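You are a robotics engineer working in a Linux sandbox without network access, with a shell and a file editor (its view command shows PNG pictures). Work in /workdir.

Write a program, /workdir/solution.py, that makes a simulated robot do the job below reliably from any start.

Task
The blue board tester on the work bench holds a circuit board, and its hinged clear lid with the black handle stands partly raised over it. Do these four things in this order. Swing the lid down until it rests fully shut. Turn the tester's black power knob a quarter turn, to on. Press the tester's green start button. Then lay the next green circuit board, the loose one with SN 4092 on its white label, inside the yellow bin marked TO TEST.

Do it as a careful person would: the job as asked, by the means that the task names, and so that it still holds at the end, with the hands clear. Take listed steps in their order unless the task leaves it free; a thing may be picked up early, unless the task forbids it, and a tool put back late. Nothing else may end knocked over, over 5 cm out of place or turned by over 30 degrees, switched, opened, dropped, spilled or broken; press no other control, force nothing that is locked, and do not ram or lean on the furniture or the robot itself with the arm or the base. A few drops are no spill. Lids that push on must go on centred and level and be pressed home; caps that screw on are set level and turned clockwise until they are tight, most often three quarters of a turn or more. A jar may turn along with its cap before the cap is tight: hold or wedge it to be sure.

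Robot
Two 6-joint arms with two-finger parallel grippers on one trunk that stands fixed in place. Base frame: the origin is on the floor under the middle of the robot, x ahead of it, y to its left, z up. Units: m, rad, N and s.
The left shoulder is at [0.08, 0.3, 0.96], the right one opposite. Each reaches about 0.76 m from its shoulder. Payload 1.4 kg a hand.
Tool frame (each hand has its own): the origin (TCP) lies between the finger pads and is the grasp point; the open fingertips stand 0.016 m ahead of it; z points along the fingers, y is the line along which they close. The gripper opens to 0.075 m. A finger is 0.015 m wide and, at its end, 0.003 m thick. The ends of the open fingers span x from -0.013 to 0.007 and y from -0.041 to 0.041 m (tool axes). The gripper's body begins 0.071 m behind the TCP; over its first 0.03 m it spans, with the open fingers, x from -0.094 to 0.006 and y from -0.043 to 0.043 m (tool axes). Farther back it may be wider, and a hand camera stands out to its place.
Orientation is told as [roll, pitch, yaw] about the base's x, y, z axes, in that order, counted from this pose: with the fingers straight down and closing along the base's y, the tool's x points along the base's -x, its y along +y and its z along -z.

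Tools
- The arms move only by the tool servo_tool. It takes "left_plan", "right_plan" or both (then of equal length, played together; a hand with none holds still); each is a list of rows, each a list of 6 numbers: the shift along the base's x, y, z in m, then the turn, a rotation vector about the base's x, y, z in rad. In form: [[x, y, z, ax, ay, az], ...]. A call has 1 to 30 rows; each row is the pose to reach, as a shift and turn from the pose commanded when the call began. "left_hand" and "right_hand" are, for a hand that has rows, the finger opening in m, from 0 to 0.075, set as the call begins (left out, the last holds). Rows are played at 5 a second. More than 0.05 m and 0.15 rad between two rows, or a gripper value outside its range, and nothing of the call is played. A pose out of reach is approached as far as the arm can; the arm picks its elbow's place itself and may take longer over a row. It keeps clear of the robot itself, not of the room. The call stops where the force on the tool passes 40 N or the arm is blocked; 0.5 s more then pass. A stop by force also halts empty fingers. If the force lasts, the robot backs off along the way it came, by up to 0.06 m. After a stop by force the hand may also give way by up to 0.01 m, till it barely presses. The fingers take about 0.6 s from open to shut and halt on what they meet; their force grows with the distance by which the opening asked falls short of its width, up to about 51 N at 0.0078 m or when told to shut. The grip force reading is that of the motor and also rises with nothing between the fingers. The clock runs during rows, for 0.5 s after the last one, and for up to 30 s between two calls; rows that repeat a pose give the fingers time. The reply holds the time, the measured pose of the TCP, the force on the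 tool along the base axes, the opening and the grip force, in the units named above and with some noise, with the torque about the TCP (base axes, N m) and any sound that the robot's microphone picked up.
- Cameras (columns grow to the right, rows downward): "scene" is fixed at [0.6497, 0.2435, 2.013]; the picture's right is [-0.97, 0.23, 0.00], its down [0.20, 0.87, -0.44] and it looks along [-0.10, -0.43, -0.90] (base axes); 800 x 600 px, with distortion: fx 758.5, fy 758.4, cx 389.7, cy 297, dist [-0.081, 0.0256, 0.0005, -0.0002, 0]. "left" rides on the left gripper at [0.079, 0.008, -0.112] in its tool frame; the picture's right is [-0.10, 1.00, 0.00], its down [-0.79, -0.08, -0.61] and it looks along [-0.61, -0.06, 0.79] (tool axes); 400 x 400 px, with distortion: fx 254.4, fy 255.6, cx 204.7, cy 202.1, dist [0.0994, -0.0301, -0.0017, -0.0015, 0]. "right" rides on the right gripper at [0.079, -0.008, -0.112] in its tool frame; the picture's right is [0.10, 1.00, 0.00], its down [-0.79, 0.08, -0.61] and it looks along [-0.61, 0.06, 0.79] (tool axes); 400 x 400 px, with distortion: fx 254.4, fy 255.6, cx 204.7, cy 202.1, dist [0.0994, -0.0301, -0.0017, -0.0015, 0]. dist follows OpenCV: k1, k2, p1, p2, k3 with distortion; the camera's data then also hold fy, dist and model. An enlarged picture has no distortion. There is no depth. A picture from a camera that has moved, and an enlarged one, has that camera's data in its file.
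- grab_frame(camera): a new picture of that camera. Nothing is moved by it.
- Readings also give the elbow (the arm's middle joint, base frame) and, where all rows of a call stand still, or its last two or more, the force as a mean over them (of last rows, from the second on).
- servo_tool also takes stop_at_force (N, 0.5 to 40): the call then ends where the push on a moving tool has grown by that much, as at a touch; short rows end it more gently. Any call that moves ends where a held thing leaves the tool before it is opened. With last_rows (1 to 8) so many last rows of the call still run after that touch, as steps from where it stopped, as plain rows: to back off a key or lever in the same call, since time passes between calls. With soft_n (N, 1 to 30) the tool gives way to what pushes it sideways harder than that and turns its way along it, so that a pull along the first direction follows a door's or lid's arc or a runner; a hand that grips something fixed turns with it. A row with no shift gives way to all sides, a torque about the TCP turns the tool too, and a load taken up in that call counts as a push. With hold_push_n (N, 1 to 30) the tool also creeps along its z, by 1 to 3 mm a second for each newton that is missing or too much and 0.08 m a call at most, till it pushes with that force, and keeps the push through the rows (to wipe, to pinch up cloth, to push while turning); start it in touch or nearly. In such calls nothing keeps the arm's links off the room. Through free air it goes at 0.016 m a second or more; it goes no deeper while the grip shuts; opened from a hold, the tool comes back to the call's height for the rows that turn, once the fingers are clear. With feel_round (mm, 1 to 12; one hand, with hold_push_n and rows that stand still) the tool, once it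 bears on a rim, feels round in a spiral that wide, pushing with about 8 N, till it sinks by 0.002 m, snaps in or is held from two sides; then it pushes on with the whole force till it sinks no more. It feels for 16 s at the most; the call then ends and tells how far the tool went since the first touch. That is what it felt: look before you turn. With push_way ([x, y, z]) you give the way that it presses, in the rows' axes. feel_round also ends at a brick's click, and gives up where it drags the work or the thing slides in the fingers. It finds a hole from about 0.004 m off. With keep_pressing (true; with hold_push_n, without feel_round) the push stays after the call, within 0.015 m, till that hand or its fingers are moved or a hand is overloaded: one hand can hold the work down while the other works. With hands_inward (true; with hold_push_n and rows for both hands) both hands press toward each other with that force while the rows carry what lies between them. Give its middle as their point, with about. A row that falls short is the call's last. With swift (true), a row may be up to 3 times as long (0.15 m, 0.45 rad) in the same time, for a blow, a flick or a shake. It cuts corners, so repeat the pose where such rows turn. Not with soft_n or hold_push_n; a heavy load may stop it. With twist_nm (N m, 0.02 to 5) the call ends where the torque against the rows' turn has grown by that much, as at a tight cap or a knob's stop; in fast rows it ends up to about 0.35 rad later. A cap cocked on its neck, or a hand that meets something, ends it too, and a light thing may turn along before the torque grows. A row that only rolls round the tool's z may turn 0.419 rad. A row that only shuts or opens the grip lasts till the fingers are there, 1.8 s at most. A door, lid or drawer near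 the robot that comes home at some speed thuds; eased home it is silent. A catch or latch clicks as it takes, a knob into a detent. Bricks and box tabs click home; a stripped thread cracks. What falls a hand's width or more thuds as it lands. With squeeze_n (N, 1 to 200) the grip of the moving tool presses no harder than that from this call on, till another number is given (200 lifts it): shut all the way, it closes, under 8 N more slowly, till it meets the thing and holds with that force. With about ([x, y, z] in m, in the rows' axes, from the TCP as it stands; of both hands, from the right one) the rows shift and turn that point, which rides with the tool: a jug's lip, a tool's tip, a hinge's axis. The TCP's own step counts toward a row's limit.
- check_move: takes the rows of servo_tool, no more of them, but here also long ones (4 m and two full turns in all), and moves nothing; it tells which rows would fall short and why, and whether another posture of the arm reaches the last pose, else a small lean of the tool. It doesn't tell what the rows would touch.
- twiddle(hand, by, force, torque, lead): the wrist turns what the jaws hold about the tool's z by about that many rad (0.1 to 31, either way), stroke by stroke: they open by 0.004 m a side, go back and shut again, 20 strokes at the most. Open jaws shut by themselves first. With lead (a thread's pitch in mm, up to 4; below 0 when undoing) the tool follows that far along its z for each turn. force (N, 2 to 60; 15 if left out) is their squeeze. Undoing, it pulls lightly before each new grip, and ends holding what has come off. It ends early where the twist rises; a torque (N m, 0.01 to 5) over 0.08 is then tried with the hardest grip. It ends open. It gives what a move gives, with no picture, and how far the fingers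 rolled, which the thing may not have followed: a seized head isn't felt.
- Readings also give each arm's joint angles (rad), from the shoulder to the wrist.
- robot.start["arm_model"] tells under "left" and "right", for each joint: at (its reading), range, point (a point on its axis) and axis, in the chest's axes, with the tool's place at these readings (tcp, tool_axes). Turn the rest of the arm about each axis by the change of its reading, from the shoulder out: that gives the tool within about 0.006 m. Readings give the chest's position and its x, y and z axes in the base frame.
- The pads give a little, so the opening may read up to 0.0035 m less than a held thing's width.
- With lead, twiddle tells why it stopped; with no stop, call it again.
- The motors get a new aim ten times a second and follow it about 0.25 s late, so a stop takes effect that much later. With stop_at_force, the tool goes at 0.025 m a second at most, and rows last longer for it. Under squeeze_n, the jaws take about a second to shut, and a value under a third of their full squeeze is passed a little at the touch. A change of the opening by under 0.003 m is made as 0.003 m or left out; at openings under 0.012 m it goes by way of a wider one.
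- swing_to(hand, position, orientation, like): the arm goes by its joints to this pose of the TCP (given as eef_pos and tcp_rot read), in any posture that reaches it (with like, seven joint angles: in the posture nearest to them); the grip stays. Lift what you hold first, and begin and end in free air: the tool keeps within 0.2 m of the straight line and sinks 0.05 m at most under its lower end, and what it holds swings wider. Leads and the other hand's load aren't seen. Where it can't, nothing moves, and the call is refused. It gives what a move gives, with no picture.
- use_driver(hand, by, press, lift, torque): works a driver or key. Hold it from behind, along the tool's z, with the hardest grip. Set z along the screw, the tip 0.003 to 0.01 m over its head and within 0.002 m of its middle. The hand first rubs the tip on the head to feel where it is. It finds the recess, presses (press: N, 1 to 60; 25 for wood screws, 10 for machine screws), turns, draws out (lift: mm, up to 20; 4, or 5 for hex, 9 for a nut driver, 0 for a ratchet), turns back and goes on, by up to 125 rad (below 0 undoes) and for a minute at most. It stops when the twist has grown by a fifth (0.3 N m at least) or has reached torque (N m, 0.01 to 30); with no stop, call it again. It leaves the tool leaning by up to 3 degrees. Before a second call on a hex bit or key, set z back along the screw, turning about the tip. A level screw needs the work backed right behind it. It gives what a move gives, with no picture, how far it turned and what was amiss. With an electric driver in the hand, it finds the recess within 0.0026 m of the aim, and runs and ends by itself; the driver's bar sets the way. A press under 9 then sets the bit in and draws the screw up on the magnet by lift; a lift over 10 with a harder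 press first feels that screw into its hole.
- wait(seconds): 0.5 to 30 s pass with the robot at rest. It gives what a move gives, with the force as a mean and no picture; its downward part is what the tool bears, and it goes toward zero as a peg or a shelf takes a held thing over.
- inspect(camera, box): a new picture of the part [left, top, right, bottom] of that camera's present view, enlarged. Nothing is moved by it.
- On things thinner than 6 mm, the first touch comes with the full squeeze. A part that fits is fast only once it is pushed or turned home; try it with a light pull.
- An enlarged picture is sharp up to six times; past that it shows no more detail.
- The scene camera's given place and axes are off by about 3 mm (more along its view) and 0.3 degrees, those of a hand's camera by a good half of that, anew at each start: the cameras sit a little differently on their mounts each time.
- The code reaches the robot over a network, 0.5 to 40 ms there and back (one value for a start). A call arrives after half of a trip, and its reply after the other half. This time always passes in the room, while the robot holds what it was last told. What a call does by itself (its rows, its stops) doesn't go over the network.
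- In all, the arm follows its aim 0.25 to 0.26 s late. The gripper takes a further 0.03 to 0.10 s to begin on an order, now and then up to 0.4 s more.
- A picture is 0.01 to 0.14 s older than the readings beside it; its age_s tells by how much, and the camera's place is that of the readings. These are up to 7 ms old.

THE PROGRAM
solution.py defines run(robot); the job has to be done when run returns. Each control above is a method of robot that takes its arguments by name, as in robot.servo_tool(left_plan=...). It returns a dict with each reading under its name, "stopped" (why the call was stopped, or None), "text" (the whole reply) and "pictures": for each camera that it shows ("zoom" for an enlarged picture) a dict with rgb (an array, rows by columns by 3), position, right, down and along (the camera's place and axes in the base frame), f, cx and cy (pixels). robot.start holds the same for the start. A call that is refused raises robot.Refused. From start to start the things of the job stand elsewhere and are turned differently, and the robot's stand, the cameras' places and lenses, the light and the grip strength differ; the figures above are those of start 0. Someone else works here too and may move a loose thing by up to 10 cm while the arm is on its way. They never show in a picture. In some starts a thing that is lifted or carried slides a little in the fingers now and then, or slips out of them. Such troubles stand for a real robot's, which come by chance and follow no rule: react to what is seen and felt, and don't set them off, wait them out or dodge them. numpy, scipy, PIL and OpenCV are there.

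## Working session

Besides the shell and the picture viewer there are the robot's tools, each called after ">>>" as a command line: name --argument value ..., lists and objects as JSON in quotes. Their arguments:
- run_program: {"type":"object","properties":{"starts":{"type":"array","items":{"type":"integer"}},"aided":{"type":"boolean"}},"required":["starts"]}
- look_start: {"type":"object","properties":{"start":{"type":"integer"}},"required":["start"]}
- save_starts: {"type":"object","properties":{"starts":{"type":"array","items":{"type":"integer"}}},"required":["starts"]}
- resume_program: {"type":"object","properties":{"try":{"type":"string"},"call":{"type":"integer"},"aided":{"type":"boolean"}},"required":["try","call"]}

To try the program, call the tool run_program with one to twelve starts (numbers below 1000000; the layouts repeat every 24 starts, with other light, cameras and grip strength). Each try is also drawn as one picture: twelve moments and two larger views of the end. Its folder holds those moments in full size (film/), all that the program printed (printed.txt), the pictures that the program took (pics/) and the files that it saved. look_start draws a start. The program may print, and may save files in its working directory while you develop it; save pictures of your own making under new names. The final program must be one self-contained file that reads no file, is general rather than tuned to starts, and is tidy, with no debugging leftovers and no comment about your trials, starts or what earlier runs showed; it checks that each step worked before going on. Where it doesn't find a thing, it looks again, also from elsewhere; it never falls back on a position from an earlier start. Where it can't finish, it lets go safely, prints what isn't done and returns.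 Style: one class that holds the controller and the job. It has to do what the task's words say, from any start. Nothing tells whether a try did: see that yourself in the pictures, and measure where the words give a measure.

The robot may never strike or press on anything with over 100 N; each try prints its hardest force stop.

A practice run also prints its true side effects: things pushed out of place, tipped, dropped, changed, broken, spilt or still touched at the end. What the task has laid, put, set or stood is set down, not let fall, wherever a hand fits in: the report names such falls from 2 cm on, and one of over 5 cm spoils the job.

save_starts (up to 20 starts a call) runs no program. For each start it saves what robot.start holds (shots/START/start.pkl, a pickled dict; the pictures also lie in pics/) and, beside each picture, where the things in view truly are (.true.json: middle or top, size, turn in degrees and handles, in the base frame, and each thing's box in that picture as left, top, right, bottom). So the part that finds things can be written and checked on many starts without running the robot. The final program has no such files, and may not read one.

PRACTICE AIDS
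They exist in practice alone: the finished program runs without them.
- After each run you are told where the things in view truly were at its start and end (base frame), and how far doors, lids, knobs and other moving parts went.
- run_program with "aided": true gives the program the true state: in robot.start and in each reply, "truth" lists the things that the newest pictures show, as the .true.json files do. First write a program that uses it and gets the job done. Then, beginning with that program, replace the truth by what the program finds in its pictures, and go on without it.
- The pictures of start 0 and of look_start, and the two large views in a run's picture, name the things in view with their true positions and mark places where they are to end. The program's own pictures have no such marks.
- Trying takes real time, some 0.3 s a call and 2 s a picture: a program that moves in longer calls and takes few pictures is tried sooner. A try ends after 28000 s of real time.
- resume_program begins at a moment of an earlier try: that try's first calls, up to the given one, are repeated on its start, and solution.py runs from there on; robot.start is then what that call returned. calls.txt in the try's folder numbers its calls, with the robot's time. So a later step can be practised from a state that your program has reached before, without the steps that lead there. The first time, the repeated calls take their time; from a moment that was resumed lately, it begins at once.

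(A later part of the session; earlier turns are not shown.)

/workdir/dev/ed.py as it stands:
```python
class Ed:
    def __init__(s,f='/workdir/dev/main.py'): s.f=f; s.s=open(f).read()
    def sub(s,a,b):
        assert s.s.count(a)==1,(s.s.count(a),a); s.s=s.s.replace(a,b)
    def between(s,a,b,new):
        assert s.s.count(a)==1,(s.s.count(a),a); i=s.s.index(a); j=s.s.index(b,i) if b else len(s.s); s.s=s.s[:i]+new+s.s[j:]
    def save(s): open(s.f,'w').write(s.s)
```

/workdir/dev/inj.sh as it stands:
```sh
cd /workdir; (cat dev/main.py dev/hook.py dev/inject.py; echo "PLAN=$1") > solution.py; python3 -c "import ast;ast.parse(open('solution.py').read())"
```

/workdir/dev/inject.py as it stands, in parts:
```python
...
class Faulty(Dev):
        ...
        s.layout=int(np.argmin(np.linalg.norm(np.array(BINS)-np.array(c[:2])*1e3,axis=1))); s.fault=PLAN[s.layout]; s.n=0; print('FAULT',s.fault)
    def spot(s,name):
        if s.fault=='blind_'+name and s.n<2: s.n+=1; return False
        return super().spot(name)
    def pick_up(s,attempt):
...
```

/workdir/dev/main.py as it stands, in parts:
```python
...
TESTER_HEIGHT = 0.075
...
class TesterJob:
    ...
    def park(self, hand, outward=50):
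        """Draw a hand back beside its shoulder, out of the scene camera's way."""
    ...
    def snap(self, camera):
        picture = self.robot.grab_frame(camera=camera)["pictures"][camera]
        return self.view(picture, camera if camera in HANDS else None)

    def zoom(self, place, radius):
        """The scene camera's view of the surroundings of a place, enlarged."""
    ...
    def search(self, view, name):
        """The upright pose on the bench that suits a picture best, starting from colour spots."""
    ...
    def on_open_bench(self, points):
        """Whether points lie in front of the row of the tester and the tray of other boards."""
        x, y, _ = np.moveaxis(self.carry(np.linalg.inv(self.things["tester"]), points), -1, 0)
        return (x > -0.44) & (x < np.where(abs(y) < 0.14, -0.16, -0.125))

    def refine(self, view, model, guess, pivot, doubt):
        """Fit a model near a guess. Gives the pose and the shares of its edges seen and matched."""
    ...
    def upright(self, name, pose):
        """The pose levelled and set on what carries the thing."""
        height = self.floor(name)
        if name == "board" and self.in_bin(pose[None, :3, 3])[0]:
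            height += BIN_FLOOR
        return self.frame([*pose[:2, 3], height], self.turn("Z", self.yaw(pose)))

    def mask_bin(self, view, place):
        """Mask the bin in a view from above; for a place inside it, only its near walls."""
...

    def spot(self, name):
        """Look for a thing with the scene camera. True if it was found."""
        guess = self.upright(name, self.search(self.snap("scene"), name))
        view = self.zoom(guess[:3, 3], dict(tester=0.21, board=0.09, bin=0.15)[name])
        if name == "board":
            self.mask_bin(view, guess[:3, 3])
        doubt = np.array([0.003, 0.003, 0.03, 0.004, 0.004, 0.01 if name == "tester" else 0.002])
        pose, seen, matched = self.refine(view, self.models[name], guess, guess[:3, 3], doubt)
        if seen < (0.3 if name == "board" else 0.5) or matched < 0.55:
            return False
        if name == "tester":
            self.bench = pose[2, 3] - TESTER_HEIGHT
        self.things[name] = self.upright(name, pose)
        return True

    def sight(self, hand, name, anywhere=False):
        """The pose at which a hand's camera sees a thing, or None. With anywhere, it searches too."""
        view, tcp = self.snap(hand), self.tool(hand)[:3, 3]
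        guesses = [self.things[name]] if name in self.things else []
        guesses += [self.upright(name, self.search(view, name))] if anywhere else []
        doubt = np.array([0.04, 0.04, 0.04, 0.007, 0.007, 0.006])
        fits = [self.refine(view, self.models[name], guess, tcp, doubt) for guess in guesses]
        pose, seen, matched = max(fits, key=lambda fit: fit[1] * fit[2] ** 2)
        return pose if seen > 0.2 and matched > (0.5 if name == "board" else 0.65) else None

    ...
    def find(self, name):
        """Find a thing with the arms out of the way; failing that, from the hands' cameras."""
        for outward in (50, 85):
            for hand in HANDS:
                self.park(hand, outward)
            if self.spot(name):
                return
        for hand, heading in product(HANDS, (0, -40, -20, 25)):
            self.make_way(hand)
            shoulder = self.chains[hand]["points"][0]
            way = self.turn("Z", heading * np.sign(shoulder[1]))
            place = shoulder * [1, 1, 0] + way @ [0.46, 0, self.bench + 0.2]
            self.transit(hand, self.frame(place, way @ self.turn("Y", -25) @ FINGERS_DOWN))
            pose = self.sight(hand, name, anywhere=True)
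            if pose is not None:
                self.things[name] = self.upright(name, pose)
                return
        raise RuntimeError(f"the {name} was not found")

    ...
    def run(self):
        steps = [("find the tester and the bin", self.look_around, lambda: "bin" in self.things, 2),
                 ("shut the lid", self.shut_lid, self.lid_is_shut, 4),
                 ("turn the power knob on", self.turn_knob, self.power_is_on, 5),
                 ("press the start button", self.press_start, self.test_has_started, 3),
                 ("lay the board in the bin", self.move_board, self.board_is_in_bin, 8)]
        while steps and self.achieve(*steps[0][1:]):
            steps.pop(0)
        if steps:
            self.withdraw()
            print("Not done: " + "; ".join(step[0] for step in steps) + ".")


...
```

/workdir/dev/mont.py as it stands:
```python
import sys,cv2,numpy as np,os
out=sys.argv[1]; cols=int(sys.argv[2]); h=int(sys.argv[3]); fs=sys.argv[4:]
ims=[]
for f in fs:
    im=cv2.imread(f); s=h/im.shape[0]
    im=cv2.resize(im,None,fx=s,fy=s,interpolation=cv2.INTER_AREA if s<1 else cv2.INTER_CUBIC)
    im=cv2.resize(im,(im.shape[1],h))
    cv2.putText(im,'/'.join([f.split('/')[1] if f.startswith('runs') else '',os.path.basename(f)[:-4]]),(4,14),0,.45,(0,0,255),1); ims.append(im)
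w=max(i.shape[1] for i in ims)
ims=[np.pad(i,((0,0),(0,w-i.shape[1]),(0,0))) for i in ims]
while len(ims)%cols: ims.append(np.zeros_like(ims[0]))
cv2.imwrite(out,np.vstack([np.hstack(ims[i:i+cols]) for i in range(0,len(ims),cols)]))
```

View /tmp/a.jpg

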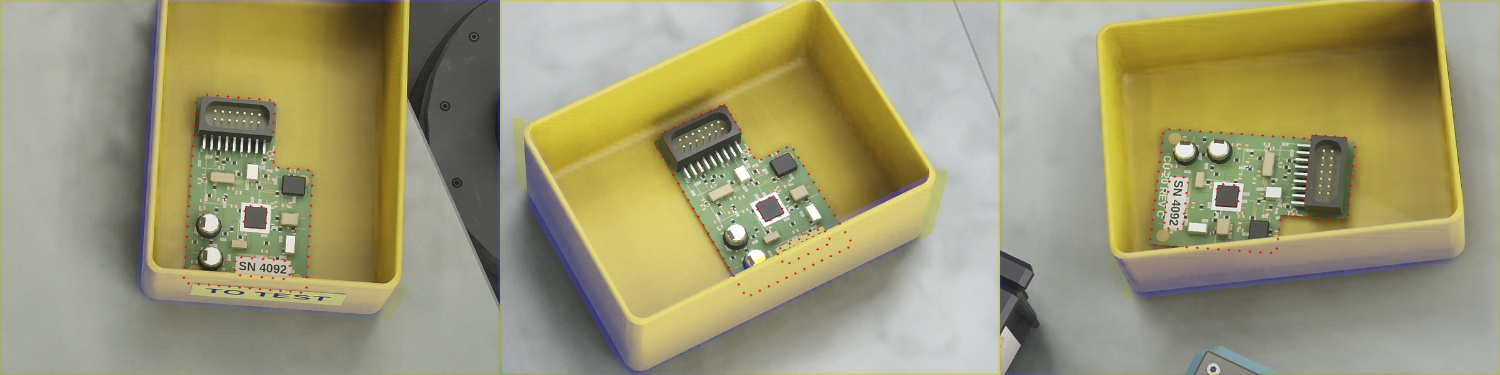

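>>> run_program --starts '[0,1,2,4,5,7,10,13,14,20]' --aided true

```text
start 0: the program ran to its end; ended at 45 s after 25 calls; force stops 0; side effects: none; picture: runs/017_start0/film.png
truly, at the start (base frame, m): tester lid middle [0.812, -0.2, 1.056], turned to 35.0 degrees (shut 0.0, open 100.0); tester power switch middle [0.647, -0.29, 0.966], turned to 0.0 degrees (shut 0.0, open 90.0); green start button middle [0.645, -0.11, 0.961], slid to -0.0 (shut 0.0, open 0.004); circuit board middle [0.455, -0.08, 0.887], turned 148.0 degrees; test bin top [0.489, -0.267, 0.884], turned -21.0 degrees; to test bin middle [0.489, -0.267, 0.91], turned -21.0 degrees; rework bin middle [0.68, 0.435, 0.91], turned -180.0 degrees; circuit board middle [0.668, -0.548, 0.918], turned 179.0 degrees
truly, at the end (base frame, m): tester lid middle [0.812, -0.2, 1.056], turned to 35.0 degrees (shut 0.0, open 100.0); tester power switch middle [0.647, -0.29, 0.966], turned to 0.0 degrees (shut 0.0, open 90.0); green start button middle [0.645, -0.11, 0.961], slid to -0.0 (shut 0.0, open 0.004); circuit board middle [0.455, -0.08, 0.887], turned 148.0 degrees; test bin top [0.489, -0.267, 0.884], turned -21.0 degrees; to test bin middle [0.489, -0.267, 0.91], turned -21.0 degrees
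truly, parts that move: tester lid turns from 0 (shut) to 100 (open) degrees: 35 at the start, 35 to 35 on the way, 35 at the end; tester power switch turns from 0 (shut) to 90 (open) degrees: 0 at the start, 0 to 0 on the way, 0 at the end; green start button slides from 0 (shut) to 4 (open) mm: -0 at the start, -0 to -0 on the way, -0 at the end; yellow read button slides from 0 (shut) to 4 (open) mm: -0 at the start, -0 to -0 on the way, -0 at the end
FAULT blind_tester
Trouble: the lid is out of reach.
Trouble: the lid is out of reach.
Trouble: the lid is out of reach.
Trouble: the lid is out of reach.
Not done: shut the lid; turn the power knob on; press the start button; lay the board in the bin.
sim 43 s real 67 s

start 1: the program ran to its end; ended at 189 s after 106 calls; force stops 0; side effects: none; picture: runs/017_start1/film.png
truly, at the start (base frame, m): tester lid middle [0.812, 0.15, 1.056], turned to 35.0 degrees (shut 0.0, open 100.0); tester power switch middle [0.647, 0.06, 0.966], turned to 0.0 degrees (shut 0.0, open 90.0); green start button middle [0.645, 0.24, 0.961], slid to -0.0 (shut 0.0, open 0.004); circuit board middle [0.473, 0.091, 0.887], turned 18.0 degrees; test bin top [0.446, -0.207, 0.884], turned -22.0 degrees; to test bin middle [0.446, -0.207, 0.91], turned -22.0 degrees; circuit board middle [0.668, -0.422, 0.918], turned -180.0 degrees; circuit board middle [0.668, -0.31, 0.918], turned 180.0 degrees; circuit board middle [0.668, -0.534, 0.918], turned -180.0 degrees; circuit board middle [0.668, -0.198, 0.918], turned 179.0 degrees
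truly, at the end (base frame, m): tester lid middle [0.793, 0.15, 0.998], turned to 0.0 degrees (shut 0.0, open 100.0); tester power switch middle [0.647, 0.06, 0.966], turned to 90.0 degrees (shut 0.0, open 90.0); green start button middle [0.645, 0.24, 0.961], slid to -0.0 (shut 0.0, open 0.004); circuit board middle [0.478, -0.194, 0.891], turned 69.0 degrees; test bin top [0.446, -0.207, 0.884], turned -22.0 degrees; white near button middle [0.394, -0.73, 0.904], slid to -0.0 (shut 0.0, open 0.004); to test bin middle [0.446, -0.207, 0.91], turned -22.0 degrees; drive switch middle [0.495, -0.735, 0.909], turned to 0.0 degrees (shut 0.0, open 90.0)
truly, parts that move: tester lid turns from 0 (shut) to 100 (open) degrees: 35 at the start, -0 to 35 on the way, 0 at the end; tester power switch turns from 0 (shut) to 90 (open) degrees: 0 at the start, 0 to 90 on the way, 90 at the end; green start button slides from 0 (shut) to 4 (open) mm: -0 at the start, -0 to 4 on the way, -0 at the end; yellow read button slides from 0 (shut) to 4 (open) mm: -0 at the start, -0 to -0 on the way, -0 at the end; drive switch turns from 0 (shut) to 90 (open) degrees: 0 at the start, 0 to 0 on the way, 0 at the end; clamp switch turns from 0 (shut) to 90 (open) degrees: 0 at the start, 0 to 0 on the way, 0 at the end; white near button slides from 0 (shut) to 4 (open) mm: -0 at the start, -0 to -0 on the way, -0 at the end
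FAULT blind_bin
sim 188 s real 303 s

start 2: the program ran to its end; ended at 213 s after 114 calls; force stops 0; side effects: none; picture: runs/017_start2/film.png
truly, at the start (base frame, m): tester lid middle [0.812, -0.15, 1.056], turned to 35.0 degrees (shut 0.0, open 100.0); tester power switch middle [0.647, -0.24, 0.966], turned to 0.0 degrees (shut 0.0, open 90.0); green start button middle [0.645, -0.06, 0.961], slid to -0.0 (shut 0.0, open 0.004); circuit board middle [0.464, 0.135, 0.887], turned -140.0 degrees; test bin top [0.447, -0.153, 0.884], turned 14.0 degrees; to test bin middle [0.447, -0.153, 0.91], turned 14.0 degrees; passed bin middle [0.68, 0.35, 0.91], turned -180.0 degrees; circuit board middle [0.668, -0.498, 0.918], turned 179.0 degrees; yellow read button middle [0.745, 0.222, 0.914], slid to -0.0 (shut 0.0, open 0.004); rework bin middle [0.68, 0.485, 0.91], turned -180.0 degrees
truly, at the end (base frame, m): tester lid middle [0.793, -0.15, 0.998], turned to 0.0 degrees (shut 0.0, open 100.0); tester power switch middle [0.647, -0.24, 0.966], turned to 90.0 degrees (shut 0.0, open 90.0); green start button middle [0.645, -0.06, 0.961], slid to -0.0 (shut 0.0, open 0.004); circuit board middle [0.428, -0.146, 0.891], turned -80.0 degrees; test bin top [0.447, -0.153, 0.884], turned 14.0 degrees; to test bin middle [0.447, -0.153, 0.91], turned 14.0 degrees
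truly, parts that move: tester lid turns from 0 (shut) to 100 (open) degrees: 35 at the start, -0 to 35 on the way, 0 at the end; tester power switch turns from 0 (shut) to 90 (open) degrees: 0 at the start, 0 to 90 on the way, 90 at the end; green start button slides from 0 (shut) to 4 (open) mm: -0 at the start, -0 to 4 on the way, -0 at the end; yellow read button slides from 0 (shut) to 4 (open) mm: -0 at the start, -0 to -0 on the way, -0 at the end
FAULT blind_board
sim 212 s real 306 s

start 4: the program ran to its end; ended at 226 s after 128 calls; force stops 0; side effects: none; picture: runs/017_start4/film.png
truly, at the start (base frame, m): tester lid middle [0.812, 0.15, 1.056], turned to 35.0 degrees (shut 0.0, open 100.0); tester power switch middle [0.647, 0.06, 0.966], turned to 0.0 degrees (shut 0.0, open 90.0); green start button middle [0.645, 0.24, 0.961], slid to -0.0 (shut 0.0, open 0.004); circuit board middle [0.472, 0.261, 0.887], turned 67.0 degrees; test bin top [0.495, -0.008, 0.884], turned 122.0 degrees; to test bin middle [0.495, -0.008, 0.91], turned 122.0 degrees; circuit board middle [0.668, -0.198, 0.918], turned 179.0 degrees; circuit board middle [0.668, -0.31, 0.918], turned 180.0 degrees; circuit board middle [0.668, -0.422, 0.918], turned -180.0 degrees
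truly, at the end (base frame, m): tester lid middle [0.793, 0.15, 0.998], turned to -0.0 degrees (shut 0.0, open 100.0); tester power switch middle [0.647, 0.06, 0.966], turned to 89.5 degrees (shut 0.0, open 90.0); green start button middle [0.645, 0.24, 0.961], slid to -0.0 (shut 0.0, open 0.004); circuit board middle [0.498, -0.016, 0.891], turned -160.0 degrees; test bin top [0.495, -0.008, 0.884], turned 122.0 degrees; white near button middle [0.394, -0.73, 0.904], slid to -0.0 (shut 0.0, open 0.004); black far button middle [0.394, -0.78, 0.904], slid to -0.0 (shut 0.0, open 0.004); drive switch middle [0.495, -0.735, 0.909], turned to 0.0 degrees (shut 0.0, open 90.0); clamp switch middle [0.495, -0.81, 0.909], turned to 0.0 degrees (shut 0.0, open 90.0)
truly, parts that move: tester lid turns from 0 (shut) to 100 (open) degrees: 35 at the start, -0 to 35 on the way, -0 at the end; tester power switch turns from 0 (shut) to 90 (open) degrees: 0 at the start, 0 to 89.5 on the way, 89.5 at the end; green start button slides from 0 (shut) to 4 (open) mm: -0 at the start, -0 to 4 on the way, -0 at the end; yellow read button slides from 0 (shut) to 4 (open) mm: -0 at the start, -0 to -0 on the way, -0 at the end; white near button slides from 0 (shut) to 4 (open) mm: -0 at the start, -0 to -0 on the way, -0 at the end; black far button slides from 0 (shut) to 4 (open) mm: -0 at the start, -0 to -0 on the way, -0 at the end; drive switch turns from 0 (shut) to 90 (open) degrees: 0 at the start, 0 to 0 on the way, 0 at the end; clamp switch turns from 0 (shut) to 90 (open) degrees: 0 at the start, 0 to 0 on the way, 0 at the end
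FAULT binmoved
sim 225 s real 374 s

start 5: the program ran to its end; ended at 234 s after 130 calls; force stops 0; side effects: none; picture: runs/017_start5/film.png
truly, at the start (base frame, m): tester lid middle [0.812, 0.15, 1.056], turned to 35.0 degrees (shut 0.0, open 100.0); tester power switch middle [0.647, 0.06, 0.966], turned to 0.0 degrees (shut 0.0, open 90.0); green start button middle [0.645, 0.24, 0.961], slid to -0.0 (shut 0.0, open 0.004); circuit board middle [0.459, 0.179, 0.887], turned -92.0 degrees; test bin top [0.391, -0.079, 0.884], turned 100.0 degrees; to test bin middle [0.391, -0.079, 0.91], turned 100.0 degrees; circuit board middle [0.668, -0.198, 0.918], turned 179.0 degrees; circuit board middle [0.668, -0.31, 0.918], turned 180.0 degrees; circuit board middle [0.668, -0.422, 0.918], turned -180.0 degrees; circuit board middle [0.741, -0.198, 0.918], turned -179.0 degrees
truly, at the end (base frame, m): tester lid middle [0.793, 0.15, 0.998], turned to 0.0 degrees (shut 0.0, open 100.0); tester power switch middle [0.647, 0.06, 0.966], turned to 89.8 degrees (shut 0.0, open 90.0); green start button middle [0.645, 0.24, 0.961], slid to -0.0 (shut 0.0, open 0.004); circuit board middle [0.395, -0.075, 0.891], turned -169.0 degrees; test bin top [0.391, -0.079, 0.884], turned 100.0 degrees; white near button middle [0.394, -0.73, 0.904], slid to -0.0 (shut 0.0, open 0.004); black far button middle [0.394, -0.78, 0.904], slid to -0.0 (shut 0.0, open 0.004); drive switch middle [0.495, -0.735, 0.909], turned to 0.0 degrees (shut 0.0, open 90.0); clamp switch middle [0.495, -0.81, 0.909], turned to 0.0 degrees (shut 0.0, open 90.0)
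truly, parts that move: tester lid turns from 0 (shut) to 100 (open) degrees: 35 at the start, -0 to 35 on the way, 0 at the end; tester power switch turns from 0 (shut) to 90 (open) degrees: 0 at the start, 0 to 89.8 on the way, 89.8 at the end; green start button slides from 0 (shut) to 4 (open) mm: -0 at the start, -0 to 4 on the way, -0 at the end; white near button slides from 0 (shut) to 4 (open) mm: -0 at the start, -0 to -0 on the way, -0 at the end; black far button slides from 0 (shut) to 4 (open) mm: -0 at the start, -0 to -0 on the way, -0 at the end; drive switch turns from 0 (shut) to 90 (open) degrees: 0 at the start, 0 to 0 on the way, 0 at the end; clamp switch turns from 0 (shut) to 90 (open) degrees: 0 at the start, 0 to 0 on the way, 0 at the end; yellow read button slides from 0 (shut) to 4 (open) mm: -0 at the start, -0 to -0 on the way, -0 at the end
FAULT raise_carry
Trouble: injected.
sim 233 s real 381 s

start 7: the program ran to its end; ended at 184 s after 107 calls; force stops 0; side effects: none; picture: runs/017_start7/film.png
truly, at the start (base frame, m): tester lid middle [0.812, -0.2, 1.056], turned to 35.0 degrees (shut 0.0, open 100.0); tester power switch middle [0.647, -0.29, 0.966], turned to 0.0 degrees (shut 0.0, open 90.0); green start button middle [0.645, -0.11, 0.961], slid to -0.0 (shut 0.0, open 0.004); circuit board middle [0.434, -0.121, 0.887], turned 19.0 degrees; test bin top [0.387, -0.358, 0.884], turned -70.0 degrees; to test bin middle [0.387, -0.358, 0.91], turned -70.0 degrees; passed bin middle [0.68, 0.3, 0.91], turned -180.0 degrees; rework bin middle [0.68, 0.435, 0.91], turned -180.0 degrees
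truly, at the end (base frame, m): tester lid middle [0.793, -0.2, 0.998], turned to 0.0 degrees (shut 0.0, open 100.0); tester power switch middle [0.647, -0.29, 0.966], turned to 90.0 degrees (shut 0.0, open 90.0); green start button middle [0.645, -0.11, 0.961], slid to -0.0 (shut 0.0, open 0.004); circuit board middle [0.396, -0.376, 0.891], turned 19.0 degrees; test bin top [0.387, -0.358, 0.884], turned -70.0 degrees; to test bin middle [0.387, -0.358, 0.91], turned -70.0 degrees
truly, parts that move: tester lid turns from 0 (shut) to 100 (open) degrees: 35 at the start, -0 to 35 on the way, 0 at the end; tester power switch turns from 0 (shut) to 90 (open) degrees: 0 at the start, 0 to 90 on the way, 90 at the end; green start button slides from 0 (shut) to 4 (open) mm: -0 at the start, -0 to 4 on the way, -0 at the end; yellow read button slides from 0 (shut) to 4 (open) mm: -0 at the start, -0 to -0 on the way, -0 at the end
FAULT raise_knob
Trouble: injected.
sim 183 s real 311 s

start 10: the program ran to its end; ended at 644 s after 341 calls; force stops 0; side effects: coat board tipped; coat board was dropped, not set down; circuit board was let fall 8 cm into its place; picture: runs/017_start10/film.png
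truly, at the start (base frame, m): tester lid middle [0.812, 0.15, 1.056], turned to 35.0 degrees (shut 0.0, open 100.0); tester power switch middle [0.647, 0.06, 0.966], turned to 0.0 degrees (shut 0.0, open 90.0); green start button middle [0.645, 0.24, 0.961], slid to -0.0 (shut 0.0, open 0.004); circuit board middle [0.379, 0.255, 0.887], turned -24.0 degrees; test bin top [0.455, -0.076, 0.884], turned -173.0 degrees; to test bin middle [0.455, -0.076, 0.91], turned -173.0 degrees; circuit board middle [0.668, -0.198, 0.918], turned 179.0 degrees; circuit board middle [0.668, -0.31, 0.918], turned 180.0 degrees; circuit board middle [0.668, -0.422, 0.918], turned -180.0 degrees
truly, at the end (base frame, m): tester lid middle [0.793, 0.15, 0.998], turned to 0.0 degrees (shut 0.0, open 100.0); tester power switch middle [0.647, 0.06, 0.966], turned to 90.0 degrees (shut 0.0, open 90.0); green start button middle [0.645, 0.24, 0.961], slid to -0.0 (shut 0.0, open 0.004); circuit board middle [0.394, 0.036, 0.885], turned 97.0 degrees; test bin top [0.455, -0.076, 0.884], turned -173.0 degrees; white near button middle [0.394, -0.73, 0.904], slid to -0.0 (shut 0.0, open 0.004); black far button middle [0.394, -0.78, 0.904], slid to -0.0 (shut 0.0, open 0.004); drive switch middle [0.495, -0.735, 0.909], turned to 0.0 degrees (shut 0.0, open 90.0); clamp switch middle [0.495, -0.81, 0.909], turned to 0.0 degrees (shut 0.0, open 90.0)
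truly, parts that move: tester lid turns from 0 (shut) to 100 (open) degrees: 35 at the start, -0 to 35 on the way, 0 at the end; tester power switch turns from 0 (shut) to 90 (open) degrees: 0 at the start, 0 to 90 on the way, 90 at the end; green start button slides from 0 (shut) to 4 (open) mm: -0 at the start, -0 to 4 on the way, -0 at the end; white near button slides from 0 (shut) to 4 (open) mm: -0 at the start, -0 to -0 on the way, -0 at the end; yellow read button slides from 0 (shut) to 4 (open) mm: -0 at the start, -0 to -0 on the way, -0 at the end; drive switch turns from 0 (shut) to 90 (open) degrees: 0 at the start, 0 to 0 on the way, 0 at the end; clamp switch turns from 0 (shut) to 90 (open) degrees: 0 at the start, 0 to 0 on the way, 0 at the end; black far button slides from 0 (shut) to 4 (open) mm: -0 at the start, -0 to -0 on the way, -0 at the end
FAULT drop25
Trouble: the board was not found.
Trouble: the board was not found.
Trouble: the board was not found.
Trouble: the board was not found.
Trouble: the board was not found.
Trouble: the board was not found.
Trouble: the board was not found.
Not done: lay the board in the bin.
sim 644 s real 1093 s

start 13: the program ran to its end; ended at 674 s after 355 calls; force stops 0; side effects: coat board tipped; coat board was dropped, not set down; circuit board was let fall 7 cm into its place; picture: runs/017_start13/film.png
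truly, at the start (base frame, m): tester lid middle [0.812, -0.15, 1.056], turned to 35.0 degrees (shut 0.0, open 100.0); tester power switch middle [0.647, -0.24, 0.966], turned to 0.0 degrees (shut 0.0, open 90.0); green start button middle [0.645, -0.06, 0.961], slid to -0.0 (shut 0.0, open 0.004); circuit board middle [0.452, -0.045, 0.887], turned 63.0 degrees; test bin top [0.459, -0.219, 0.884], turned -26.0 degrees; to test bin middle [0.459, -0.219, 0.91], turned -26.0 degrees; passed bin middle [0.68, 0.35, 0.91], turned -180.0 degrees; circuit board middle [0.668, -0.498, 0.918], turned 179.0 degrees; yellow read button middle [0.745, 0.222, 0.914], slid to -0.0 (shut 0.0, open 0.004); rework bin middle [0.68, 0.485, 0.91], turned -180.0 degrees
truly, at the end (base frame, m): tester lid middle [0.793, -0.15, 0.998], turned to -0.0 degrees (shut 0.0, open 100.0); tester power switch middle [0.647, -0.24, 0.966], turned to 90.0 degrees (shut 0.0, open 90.0); green start button middle [0.645, -0.06, 0.961], slid to -0.0 (shut 0.0, open 0.004); circuit board middle [0.456, -0.223, 0.889], turned -143.0 degrees; test bin top [0.459, -0.219, 0.884], turned -26.0 degrees; to test bin middle [0.459, -0.219, 0.91], turned -26.0 degrees
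truly, parts that move: tester lid turns from 0 (shut) to 100 (open) degrees: 35 at the start, -0 to 35 on the way, -0 at the end; tester power switch turns from 0 (shut) to 90 (open) degrees: 0 at the start, 0 to 90 on the way, 90 at the end; green start button slides from 0 (shut) to 4 (open) mm: -0 at the start, -0 to 4 on the way, -0 at the end; yellow read button slides from 0 (shut) to 4 (open) mm: -0 at the start, -0 to -0 on the way, -0 at the end
FAULT drop0
Trouble: the board can't be reached where it lies.
Trouble: the board was not found.
Trouble: the board was not found.
Trouble: the board was not found.
Trouble: the board was not found.
Trouble: the board was not found.
Trouble: the board was not found.
Trouble: the board was not found.
Not done: lay the board in the bin.
sim 674 s real 1062 s

start 14: the program ran to its end; ended at 258 s after 166 calls; force stops 0; side effects: coat board tipped; circuit board was let fall 3 cm into its place; picture: runs/017_start14/film.png
truly, at the start (base frame, m): tester lid middle [0.812, -0.25, 1.056], turned to 35.0 degrees (shut 0.0, open 100.0); tester power switch middle [0.647, -0.34, 0.966], turned to 0.0 degrees (shut 0.0, open 90.0); green start button middle [0.645, -0.16, 0.961], slid to -0.0 (shut 0.0, open 0.004); circuit board middle [0.373, -0.072, 0.887], turned 179.0 degrees; test bin top [0.468, -0.288, 0.884], turned 138.0 degrees; to test bin middle [0.468, -0.288, 0.91], turned 138.0 degrees; rework bin middle [0.68, 0.385, 0.91], turned -180.0 degrees; circuit board middle [0.668, -0.598, 0.918], turned 179.0 degrees
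truly, at the end (base frame, m): tester lid middle [0.793, -0.25, 0.998], turned to 0.0 degrees (shut 0.0, open 100.0); tester power switch middle [0.647, -0.34, 0.966], turned to 90.0 degrees (shut 0.0, open 90.0); green start button middle [0.645, -0.16, 0.961], slid to -0.0 (shut 0.0, open 0.004); circuit board middle [0.426, -0.28, 0.92], turned -42.0 degrees; test bin top [0.468, -0.288, 0.884], turned 138.0 degrees; to test bin middle [0.468, -0.288, 0.91], turned 138.0 degrees
truly, parts that move: tester lid turns from 0 (shut) to 100 (open) degrees: 35 at the start, -0 to 35 on the way, 0 at the end; tester power switch turns from 0 (shut) to 90 (open) degrees: 0 at the start, 0 to 90 on the way, 90 at the end; green start button slides from 0 (shut) to 4 (open) mm: -0 at the start, -0 to 4 on the way, -0 at the end; yellow read button slides from 0 (shut) to 4 (open) mm: -0 at the start, -0 to -0 on the way, -0 at the end
FAULT drop-20
Not done: lay the board in the bin.
sim 257 s real 469 s

start 20: the program ran to its end; ended at 196 s after 137 calls; force stops 0; side effects: coat board tipped; coat board was dropped, not set down; circuit board was let fall 6 cm into its place; picture: runs/017_start20/film.png
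truly, at the start (base frame, m): tester lid middle [0.812, -0.1, 1.056], turned to 35.0 degrees (shut 0.0, open 100.0); tester power switch middle [0.647, -0.19, 0.966], turned to 0.0 degrees (shut 0.0, open 90.0); green start button middle [0.645, -0.01, 0.961], slid to -0.0 (shut 0.0, open 0.004); circuit board middle [0.428, -0.017, 0.887], turned -3.0 degrees; test bin top [0.466, -0.389, 0.884], turned 33.0 degrees; to test bin middle [0.466, -0.389, 0.91], turned 33.0 degrees; passed bin middle [0.68, 0.4, 0.91], turned -180.0 degrees; circuit board middle [0.668, -0.448, 0.918], turned 179.0 degrees; yellow read button middle [0.745, 0.272, 0.914], slid to -0.0 (shut 0.0, open 0.004); rework bin middle [0.68, 0.535, 0.91], turned -180.0 degrees
truly, at the end (base frame, m): tester lid middle [0.793, -0.1, 0.998], turned to -0.0 degrees (shut 0.0, open 100.0); tester power switch middle [0.647, -0.19, 0.966], turned to 89.7 degrees (shut 0.0, open 90.0); green start button middle [0.645, -0.01, 0.961], slid to -0.0 (shut 0.0, open 0.004); circuit board middle [0.395, -0.298, 0.885], turned 102.0 degrees; test bin top [0.466, -0.389, 0.884], turned 34.0 degrees; to test bin middle [0.466, -0.389, 0.91], turned 34.0 degrees
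truly, parts that move: tester lid turns from 0 (shut) to 100 (open) degrees: 35 at the start, -0 to 35 on the way, -0 at the end; tester power switch turns from 0 (shut) to 90 (open) degrees: 0 at the start, 0 to 89.7 on the way, 89.7 at the end; green start button slides from 0 (shut) to 4 (open) mm: -0 at the start, -0 to 4 on the way, -0 at the end; yellow read button slides from 0 (shut) to 4 (open) mm: -0 at the start, -0 to -0 on the way, -0 at the end
FAULT drop10
Trouble: the board can't be reached where it lies.
Trouble: the board can't be reached where it lies.
Trouble: the board can't be reached where it lies.
Trouble: the board can't be reached where it lies.
Trouble: the board can't be reached where it lies.
Trouble: the board can't be reached where it lies.
Trouble: the board can't be reached where it lies.
Not done: lay the board in the bin.
sim 195 s real 360 s
```

```bash
cd /workdir; grep FIT runs/017_start0/log.txt | cut -c1-160 | head; for s in 10 13 14 20; do echo == $s; grep "FIT.* board" runs/017_start$s/log.txt | sed -n 6,12p | cut -c1-150; grep "^ *[0-9.]* [lr] " runs/017_start$s/log.txt | tail -1 | grep -o "(.*"; done; ls runs/017_start0/*.jpg; for s in 10 13 14 20; do ls runs/017_start$s/fit*board.jpg | sed -n 8p; done
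```

```text
  30.9   FIT 1 tester left seen 0.94 m 0.35 d [ 2.9 -1.0 -8.3] [-1.5  3.5 -1.4] at [751.9 368.9 931.0] 87.9
  35.8   FIT 2 tester left seen 0.78 m 0.66 d [ 19.7 -13.6   9.8] [1.8 3.7 0.3] at [ 743.9 -169.1  939.3] 1.2
  43.3   FIT 3 bin None seen 1.00 m 0.93 d [-1.3 -0.8 -2.7] [-0.0 -0.0  0.5] at [ 492.5 -267.1  877.3] -21.3
== 10
 139.3   FIT 26 board None seen 0.86 m 0.85 d [1.0 1.5 1.3] [ 0.1 -0.0  0.8] at [405.4 218.9 878.7] -22.1
 148.0   FIT 27 board left seen 0.86 m 0.78 d [-3.8 -6.0 -3.0] [-0.0 -1.8  0.4] at [405.6 213.3 876.1] -21.6
 148.0   FIT 28 board left seen 0.86 m 0.79 d [ 0.1  0.6 -1.7] [ 0.6 -2.0 -2.5] at [404.8 213.8 876.8] -20.8
 152.5   FIT 29 board left seen 0.81 m 0.86 d [4.1 7.2 3.4] [-0.6  1.5 -0.7] at [407.9 225.6 881.2] -22.8
 152.5   FIT 30 board left seen 0.81 m 0.85 d [1.4 5.0 4.0] [-0.4  1.3 -5.4] at [407.5 226.0 881.5] -22.2
 164.6   FIT 31 board left seen 0.59 m 0.82 d [2.9 2.9 0.9] [ 0.1  2.5 -2.1] at [408.1 222.5 964.3] -24.0
 186.2   FIT 33 board None seen 0.85 m 0.14 d [ 7.9  1.9 -0.1] [-0.0  0.0  1.0] at [586.8 -99.3 877.2] -84.9
(0.0, 90.0, -0.0, [0.394, 0.036, 0.885], 97.0, 176)
== 13
 140.5   FIT 25 board right seen 0.61 m 0.97 d [-0.7 -1.6 -5.8] [ 2.3 -1.3  0.0] at [448.2 -55.5 962.1] 63.1
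 156.8   FIT 27 board None seen 0.77 m 0.21 d [1.1 0.9 0.5] [-0.0  0.0 -2.1] at [ 464.7 -239.2  891.0] -25.5
 165.3   FIT 28 board None seen 0.77 m 0.15 d [-0.4  3.1 -0.0] [-0.0  0.0  2.0] at [ 463.0 -237.0  890.5] -25.4
 175.8   FIT 29 board left seen 0.00 m 0.00 d [0.0 0.0 0.0] [0.0 0.0 0.0] at [450.0 -54.1 886.5] 63.3
 175.8   FIT 30 board left seen 0.86 m 0.16 d [ 0.2  0.1 -1.7] [-0.0 -0.0 -0.1] at [592.9 362.2 884.9] 170.6
 180.3   FIT 31 board left seen 0.74 m 0.00 d [-0.0 -0.0  0.0] [-0.0  0.0  0.0] at [450.0 -54.1 886.5] 63.3
 180.3   FIT 32 board left seen 0.86 m 0.47 d [-4.4 11.0  5.1] [ 0.2  0.2 -0.1] at [ 460.2 -234.6  894.8] 36.3
(-0.0, 90.0, -0.0, [0.456, -0.223, 0.889], -143.0, 176)
== 14
 131.7   FIT 25 board right seen 0.63 m 0.85 d [-0.3 -1.6 -0.8] [-0.4  1.2  0.4] at [373.1 -72.9 961.7] 179.9
 148.3   FIT 27 board None seen 0.86 m 0.72 d [-0.0 -0.6  0.2] [ 0.0 -0.0  0.1] at [ 418.2 -296.6  886.0] -35.1
 155.6   FIT 28 board right seen 0.68 m 0.28 d [8.3 7.2 2.4] [-1.9 -1.2  3.6] at [ 431.7 -292.7  889.9] -31.5
 155.6   FIT 29 board right seen 0.73 m 0.37 d [-1.9  9.3  1.4] [-2.3  1.8  3.0] at [ 430.6 -291.1  888.5] -20.2
 164.2   FIT 31 board None seen 0.86 m 0.71 d [ 2.8  1.0 -0.4] [ 0.0 -0.0 -6.3] at [ 418.2 -296.8  885.5] -35.0
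 170.9   FIT 32 board right seen 0.72 m 0.45 d [11.8  3.6 -7.0] [ 1.0 -2.8 -2.9] at [ 433.1 -291.6  878.4] -37.9
 170.9   FIT 33 board right seen 0.68 m 0.42 d [-2.3  8.6  0.8] [-2.6  1.4  2.0] at [ 430.9 -292.4  888.3] -20.1
(0.0, 90.0, -0.0, [0.426, -0.28, 0.92], -42.0, 42)
== 20
 139.3   FIT 25 board right seen 0.59 m 0.92 d [ 0.0 -1.2 -1.9] [ 7.6  1.3 -0.5] at [428.4 -18.9 951.4] -3.4
 155.9   FIT 27 board None seen 0.78 m 0.57 d [ 1.2 -0.4  1.3] [0.0 0.0 0.2] at [ 649.6 -564.3  878.6] 90.1
 155.9   FIT 29 board None seen 0.78 m 0.63 d [1.1 4.3 4.0] [-0.0  0.0 -1.3] at [ 649.3 -446.7  881.2] 89.7
 155.9   FIT 31 board None seen 0.78 m 0.93 d [0.9 0.2 1.7] [ 0.0  0.0 -2.9] at [ 665.4 -455.8  879.0] -177.9
 155.9   FIT 33 board None seen 0.78 m 0.95 d [0.7 0.4 1.8] [ 0.0  0.0 -2.5] at [ 665.4 -455.8  879.1] -178.0
 155.9   FIT 35 board None seen 0.78 m 0.54 d [2.1 2.3 3.6] [-0.0  0.0 -0.7] at [ 649.2 -446.6  880.9] 89.7
 169.3   FIT 36 board None seen 0.78 m 0.59 d [1.2 3.5 2.1] [-0.0  0.0 -3.2] at [ 649.5 -676.9  879.4] 90.5
(-0.0, 89.7, -0.0, [0.395, -0.298, 0.885], 102.0, 176)
runs/017_start0/fit_01_tester.jpg
runs/017_start0/fit_02_tester.jpg
runs/017_start0/fit_03_bin.jpg
runs/017_start0/fit_04_lid.jpg
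runs/017_start0/fit_05_lid.jpg
runs/017_start0/fit_06_lid.jpg
runs/017_start0/fit_07_lid.jpg
runs/017_start0/fit_08_lid.jpg
runs/017_start10/fit_107_board.jpg
runs/017_start13/fit_107_board.jpg
runs/017_start14/fit_28_board.jpg
runs/017_start20/fit_29_board.jpg
```

```bash
cd /workdir; python3 dev/mont.py /tmp/a.jpg 3 400 runs/017_start0/fit_02_tester.jpg runs/017_start10/fit_32_bin.jpg runs/017_start13/fit_27_board.jpg runs/017_start14/fit_27_board.jpg runs/017_start20/fit_26_bin.jpg runs/017_start20/fit_31_board.jpg; grep ANGLE runs/017_start0/log.txt | head -2
```

```text
  43.3   ANGLE 4 lid 72.5 score 0.56
  43.3   ANGLE 5 lid 72.5 score 0.56
```

View /tmp/a.jpg

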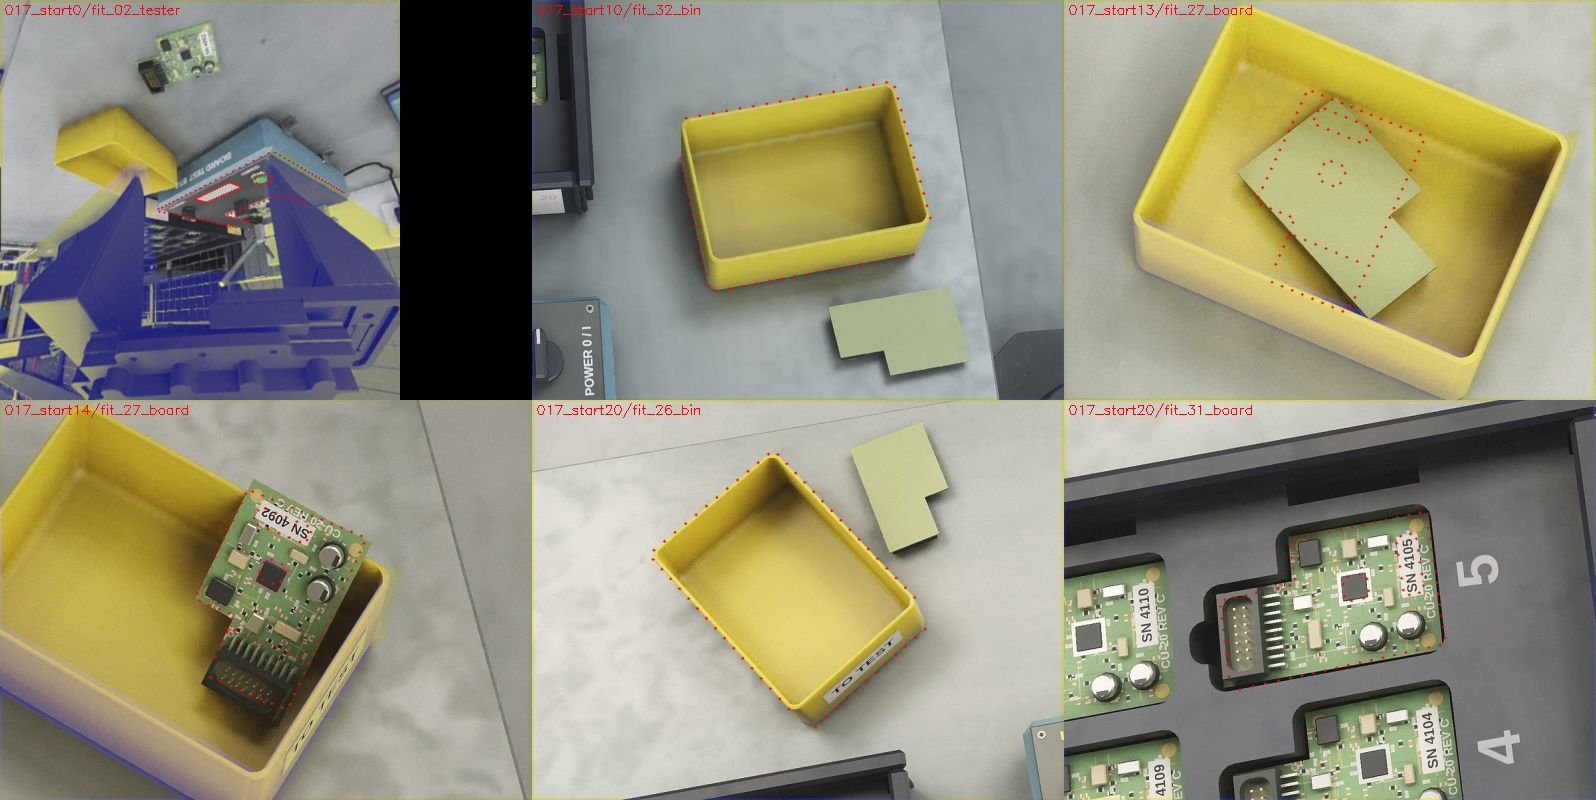

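```bash
cd /workdir/dev; python3 - <<'E'
from ed import Ed
e=Ed()
e.between('    def spot(self, name):','    def sight(','''    def note(self, name, pose):
        """Take down where a thing stands. False for a board in the tester or in the tray."""
        if name == "board" and not self.on_open_bench(pose[None, :3, 3])[0]:
            return False
        self.things[name] = self.upright(name, pose)
        return True

    def spot(self, name, guess=None):
        """Look for a thing with the scene camera, anywhere or near a guess. True if it was found."""
        spread = 0.004 if guess is None else 0.02
        if guess is None:
            guess = self.upright(name, self.search(self.snap("scene"), name))
        view = self.zoom(guess[:3, 3], dict(tester=0.21, board=0.09, bin=0.15)[name])
        if name == "board":
            self.mask_bin(view, guess[:3, 3])
        doubt = np.array([0.003, 0.003, 0.03, spread, spread, 0.01 if name == "tester" else 0.002])
        pose, seen, matched = self.refine(view, self.models[name], guess, guess[:3, 3], doubt)
        if seen < (0.3 if name == "board" else 0.5) or matched < 0.55:
            return False
        if name == "tester":
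            self.bench = pose[2, 3] - TESTER_HEIGHT
        return self.note(name, pose)

''')
e.sub('''            if pose is not None:
                self.things[name] = self.upright(name, pose)
                return
''','''            if pose is not None and self.note(name, pose):
                self.park(hand)
                self.spot(name, self.things[name])
                return
''')
e.sub('self.board_is_in_bin, 8)','self.board_is_in_bin, 6)')
e.save()
h=Ed('/workdir/dev/inject.py')
h.sub('def spot(s,name):','def spot(s,name,guess=None):'); h.sub('super().spot(name)','super().spot(name,guess)'); h.save()
E
bash inj.sh "{0:'blind_tester',1:'blind_tester',2:'blind_board',3:'drop120',10:'drop150',15:'drop70',18:'drop90',20:'drop60'}"
```

```text
(no output)
```

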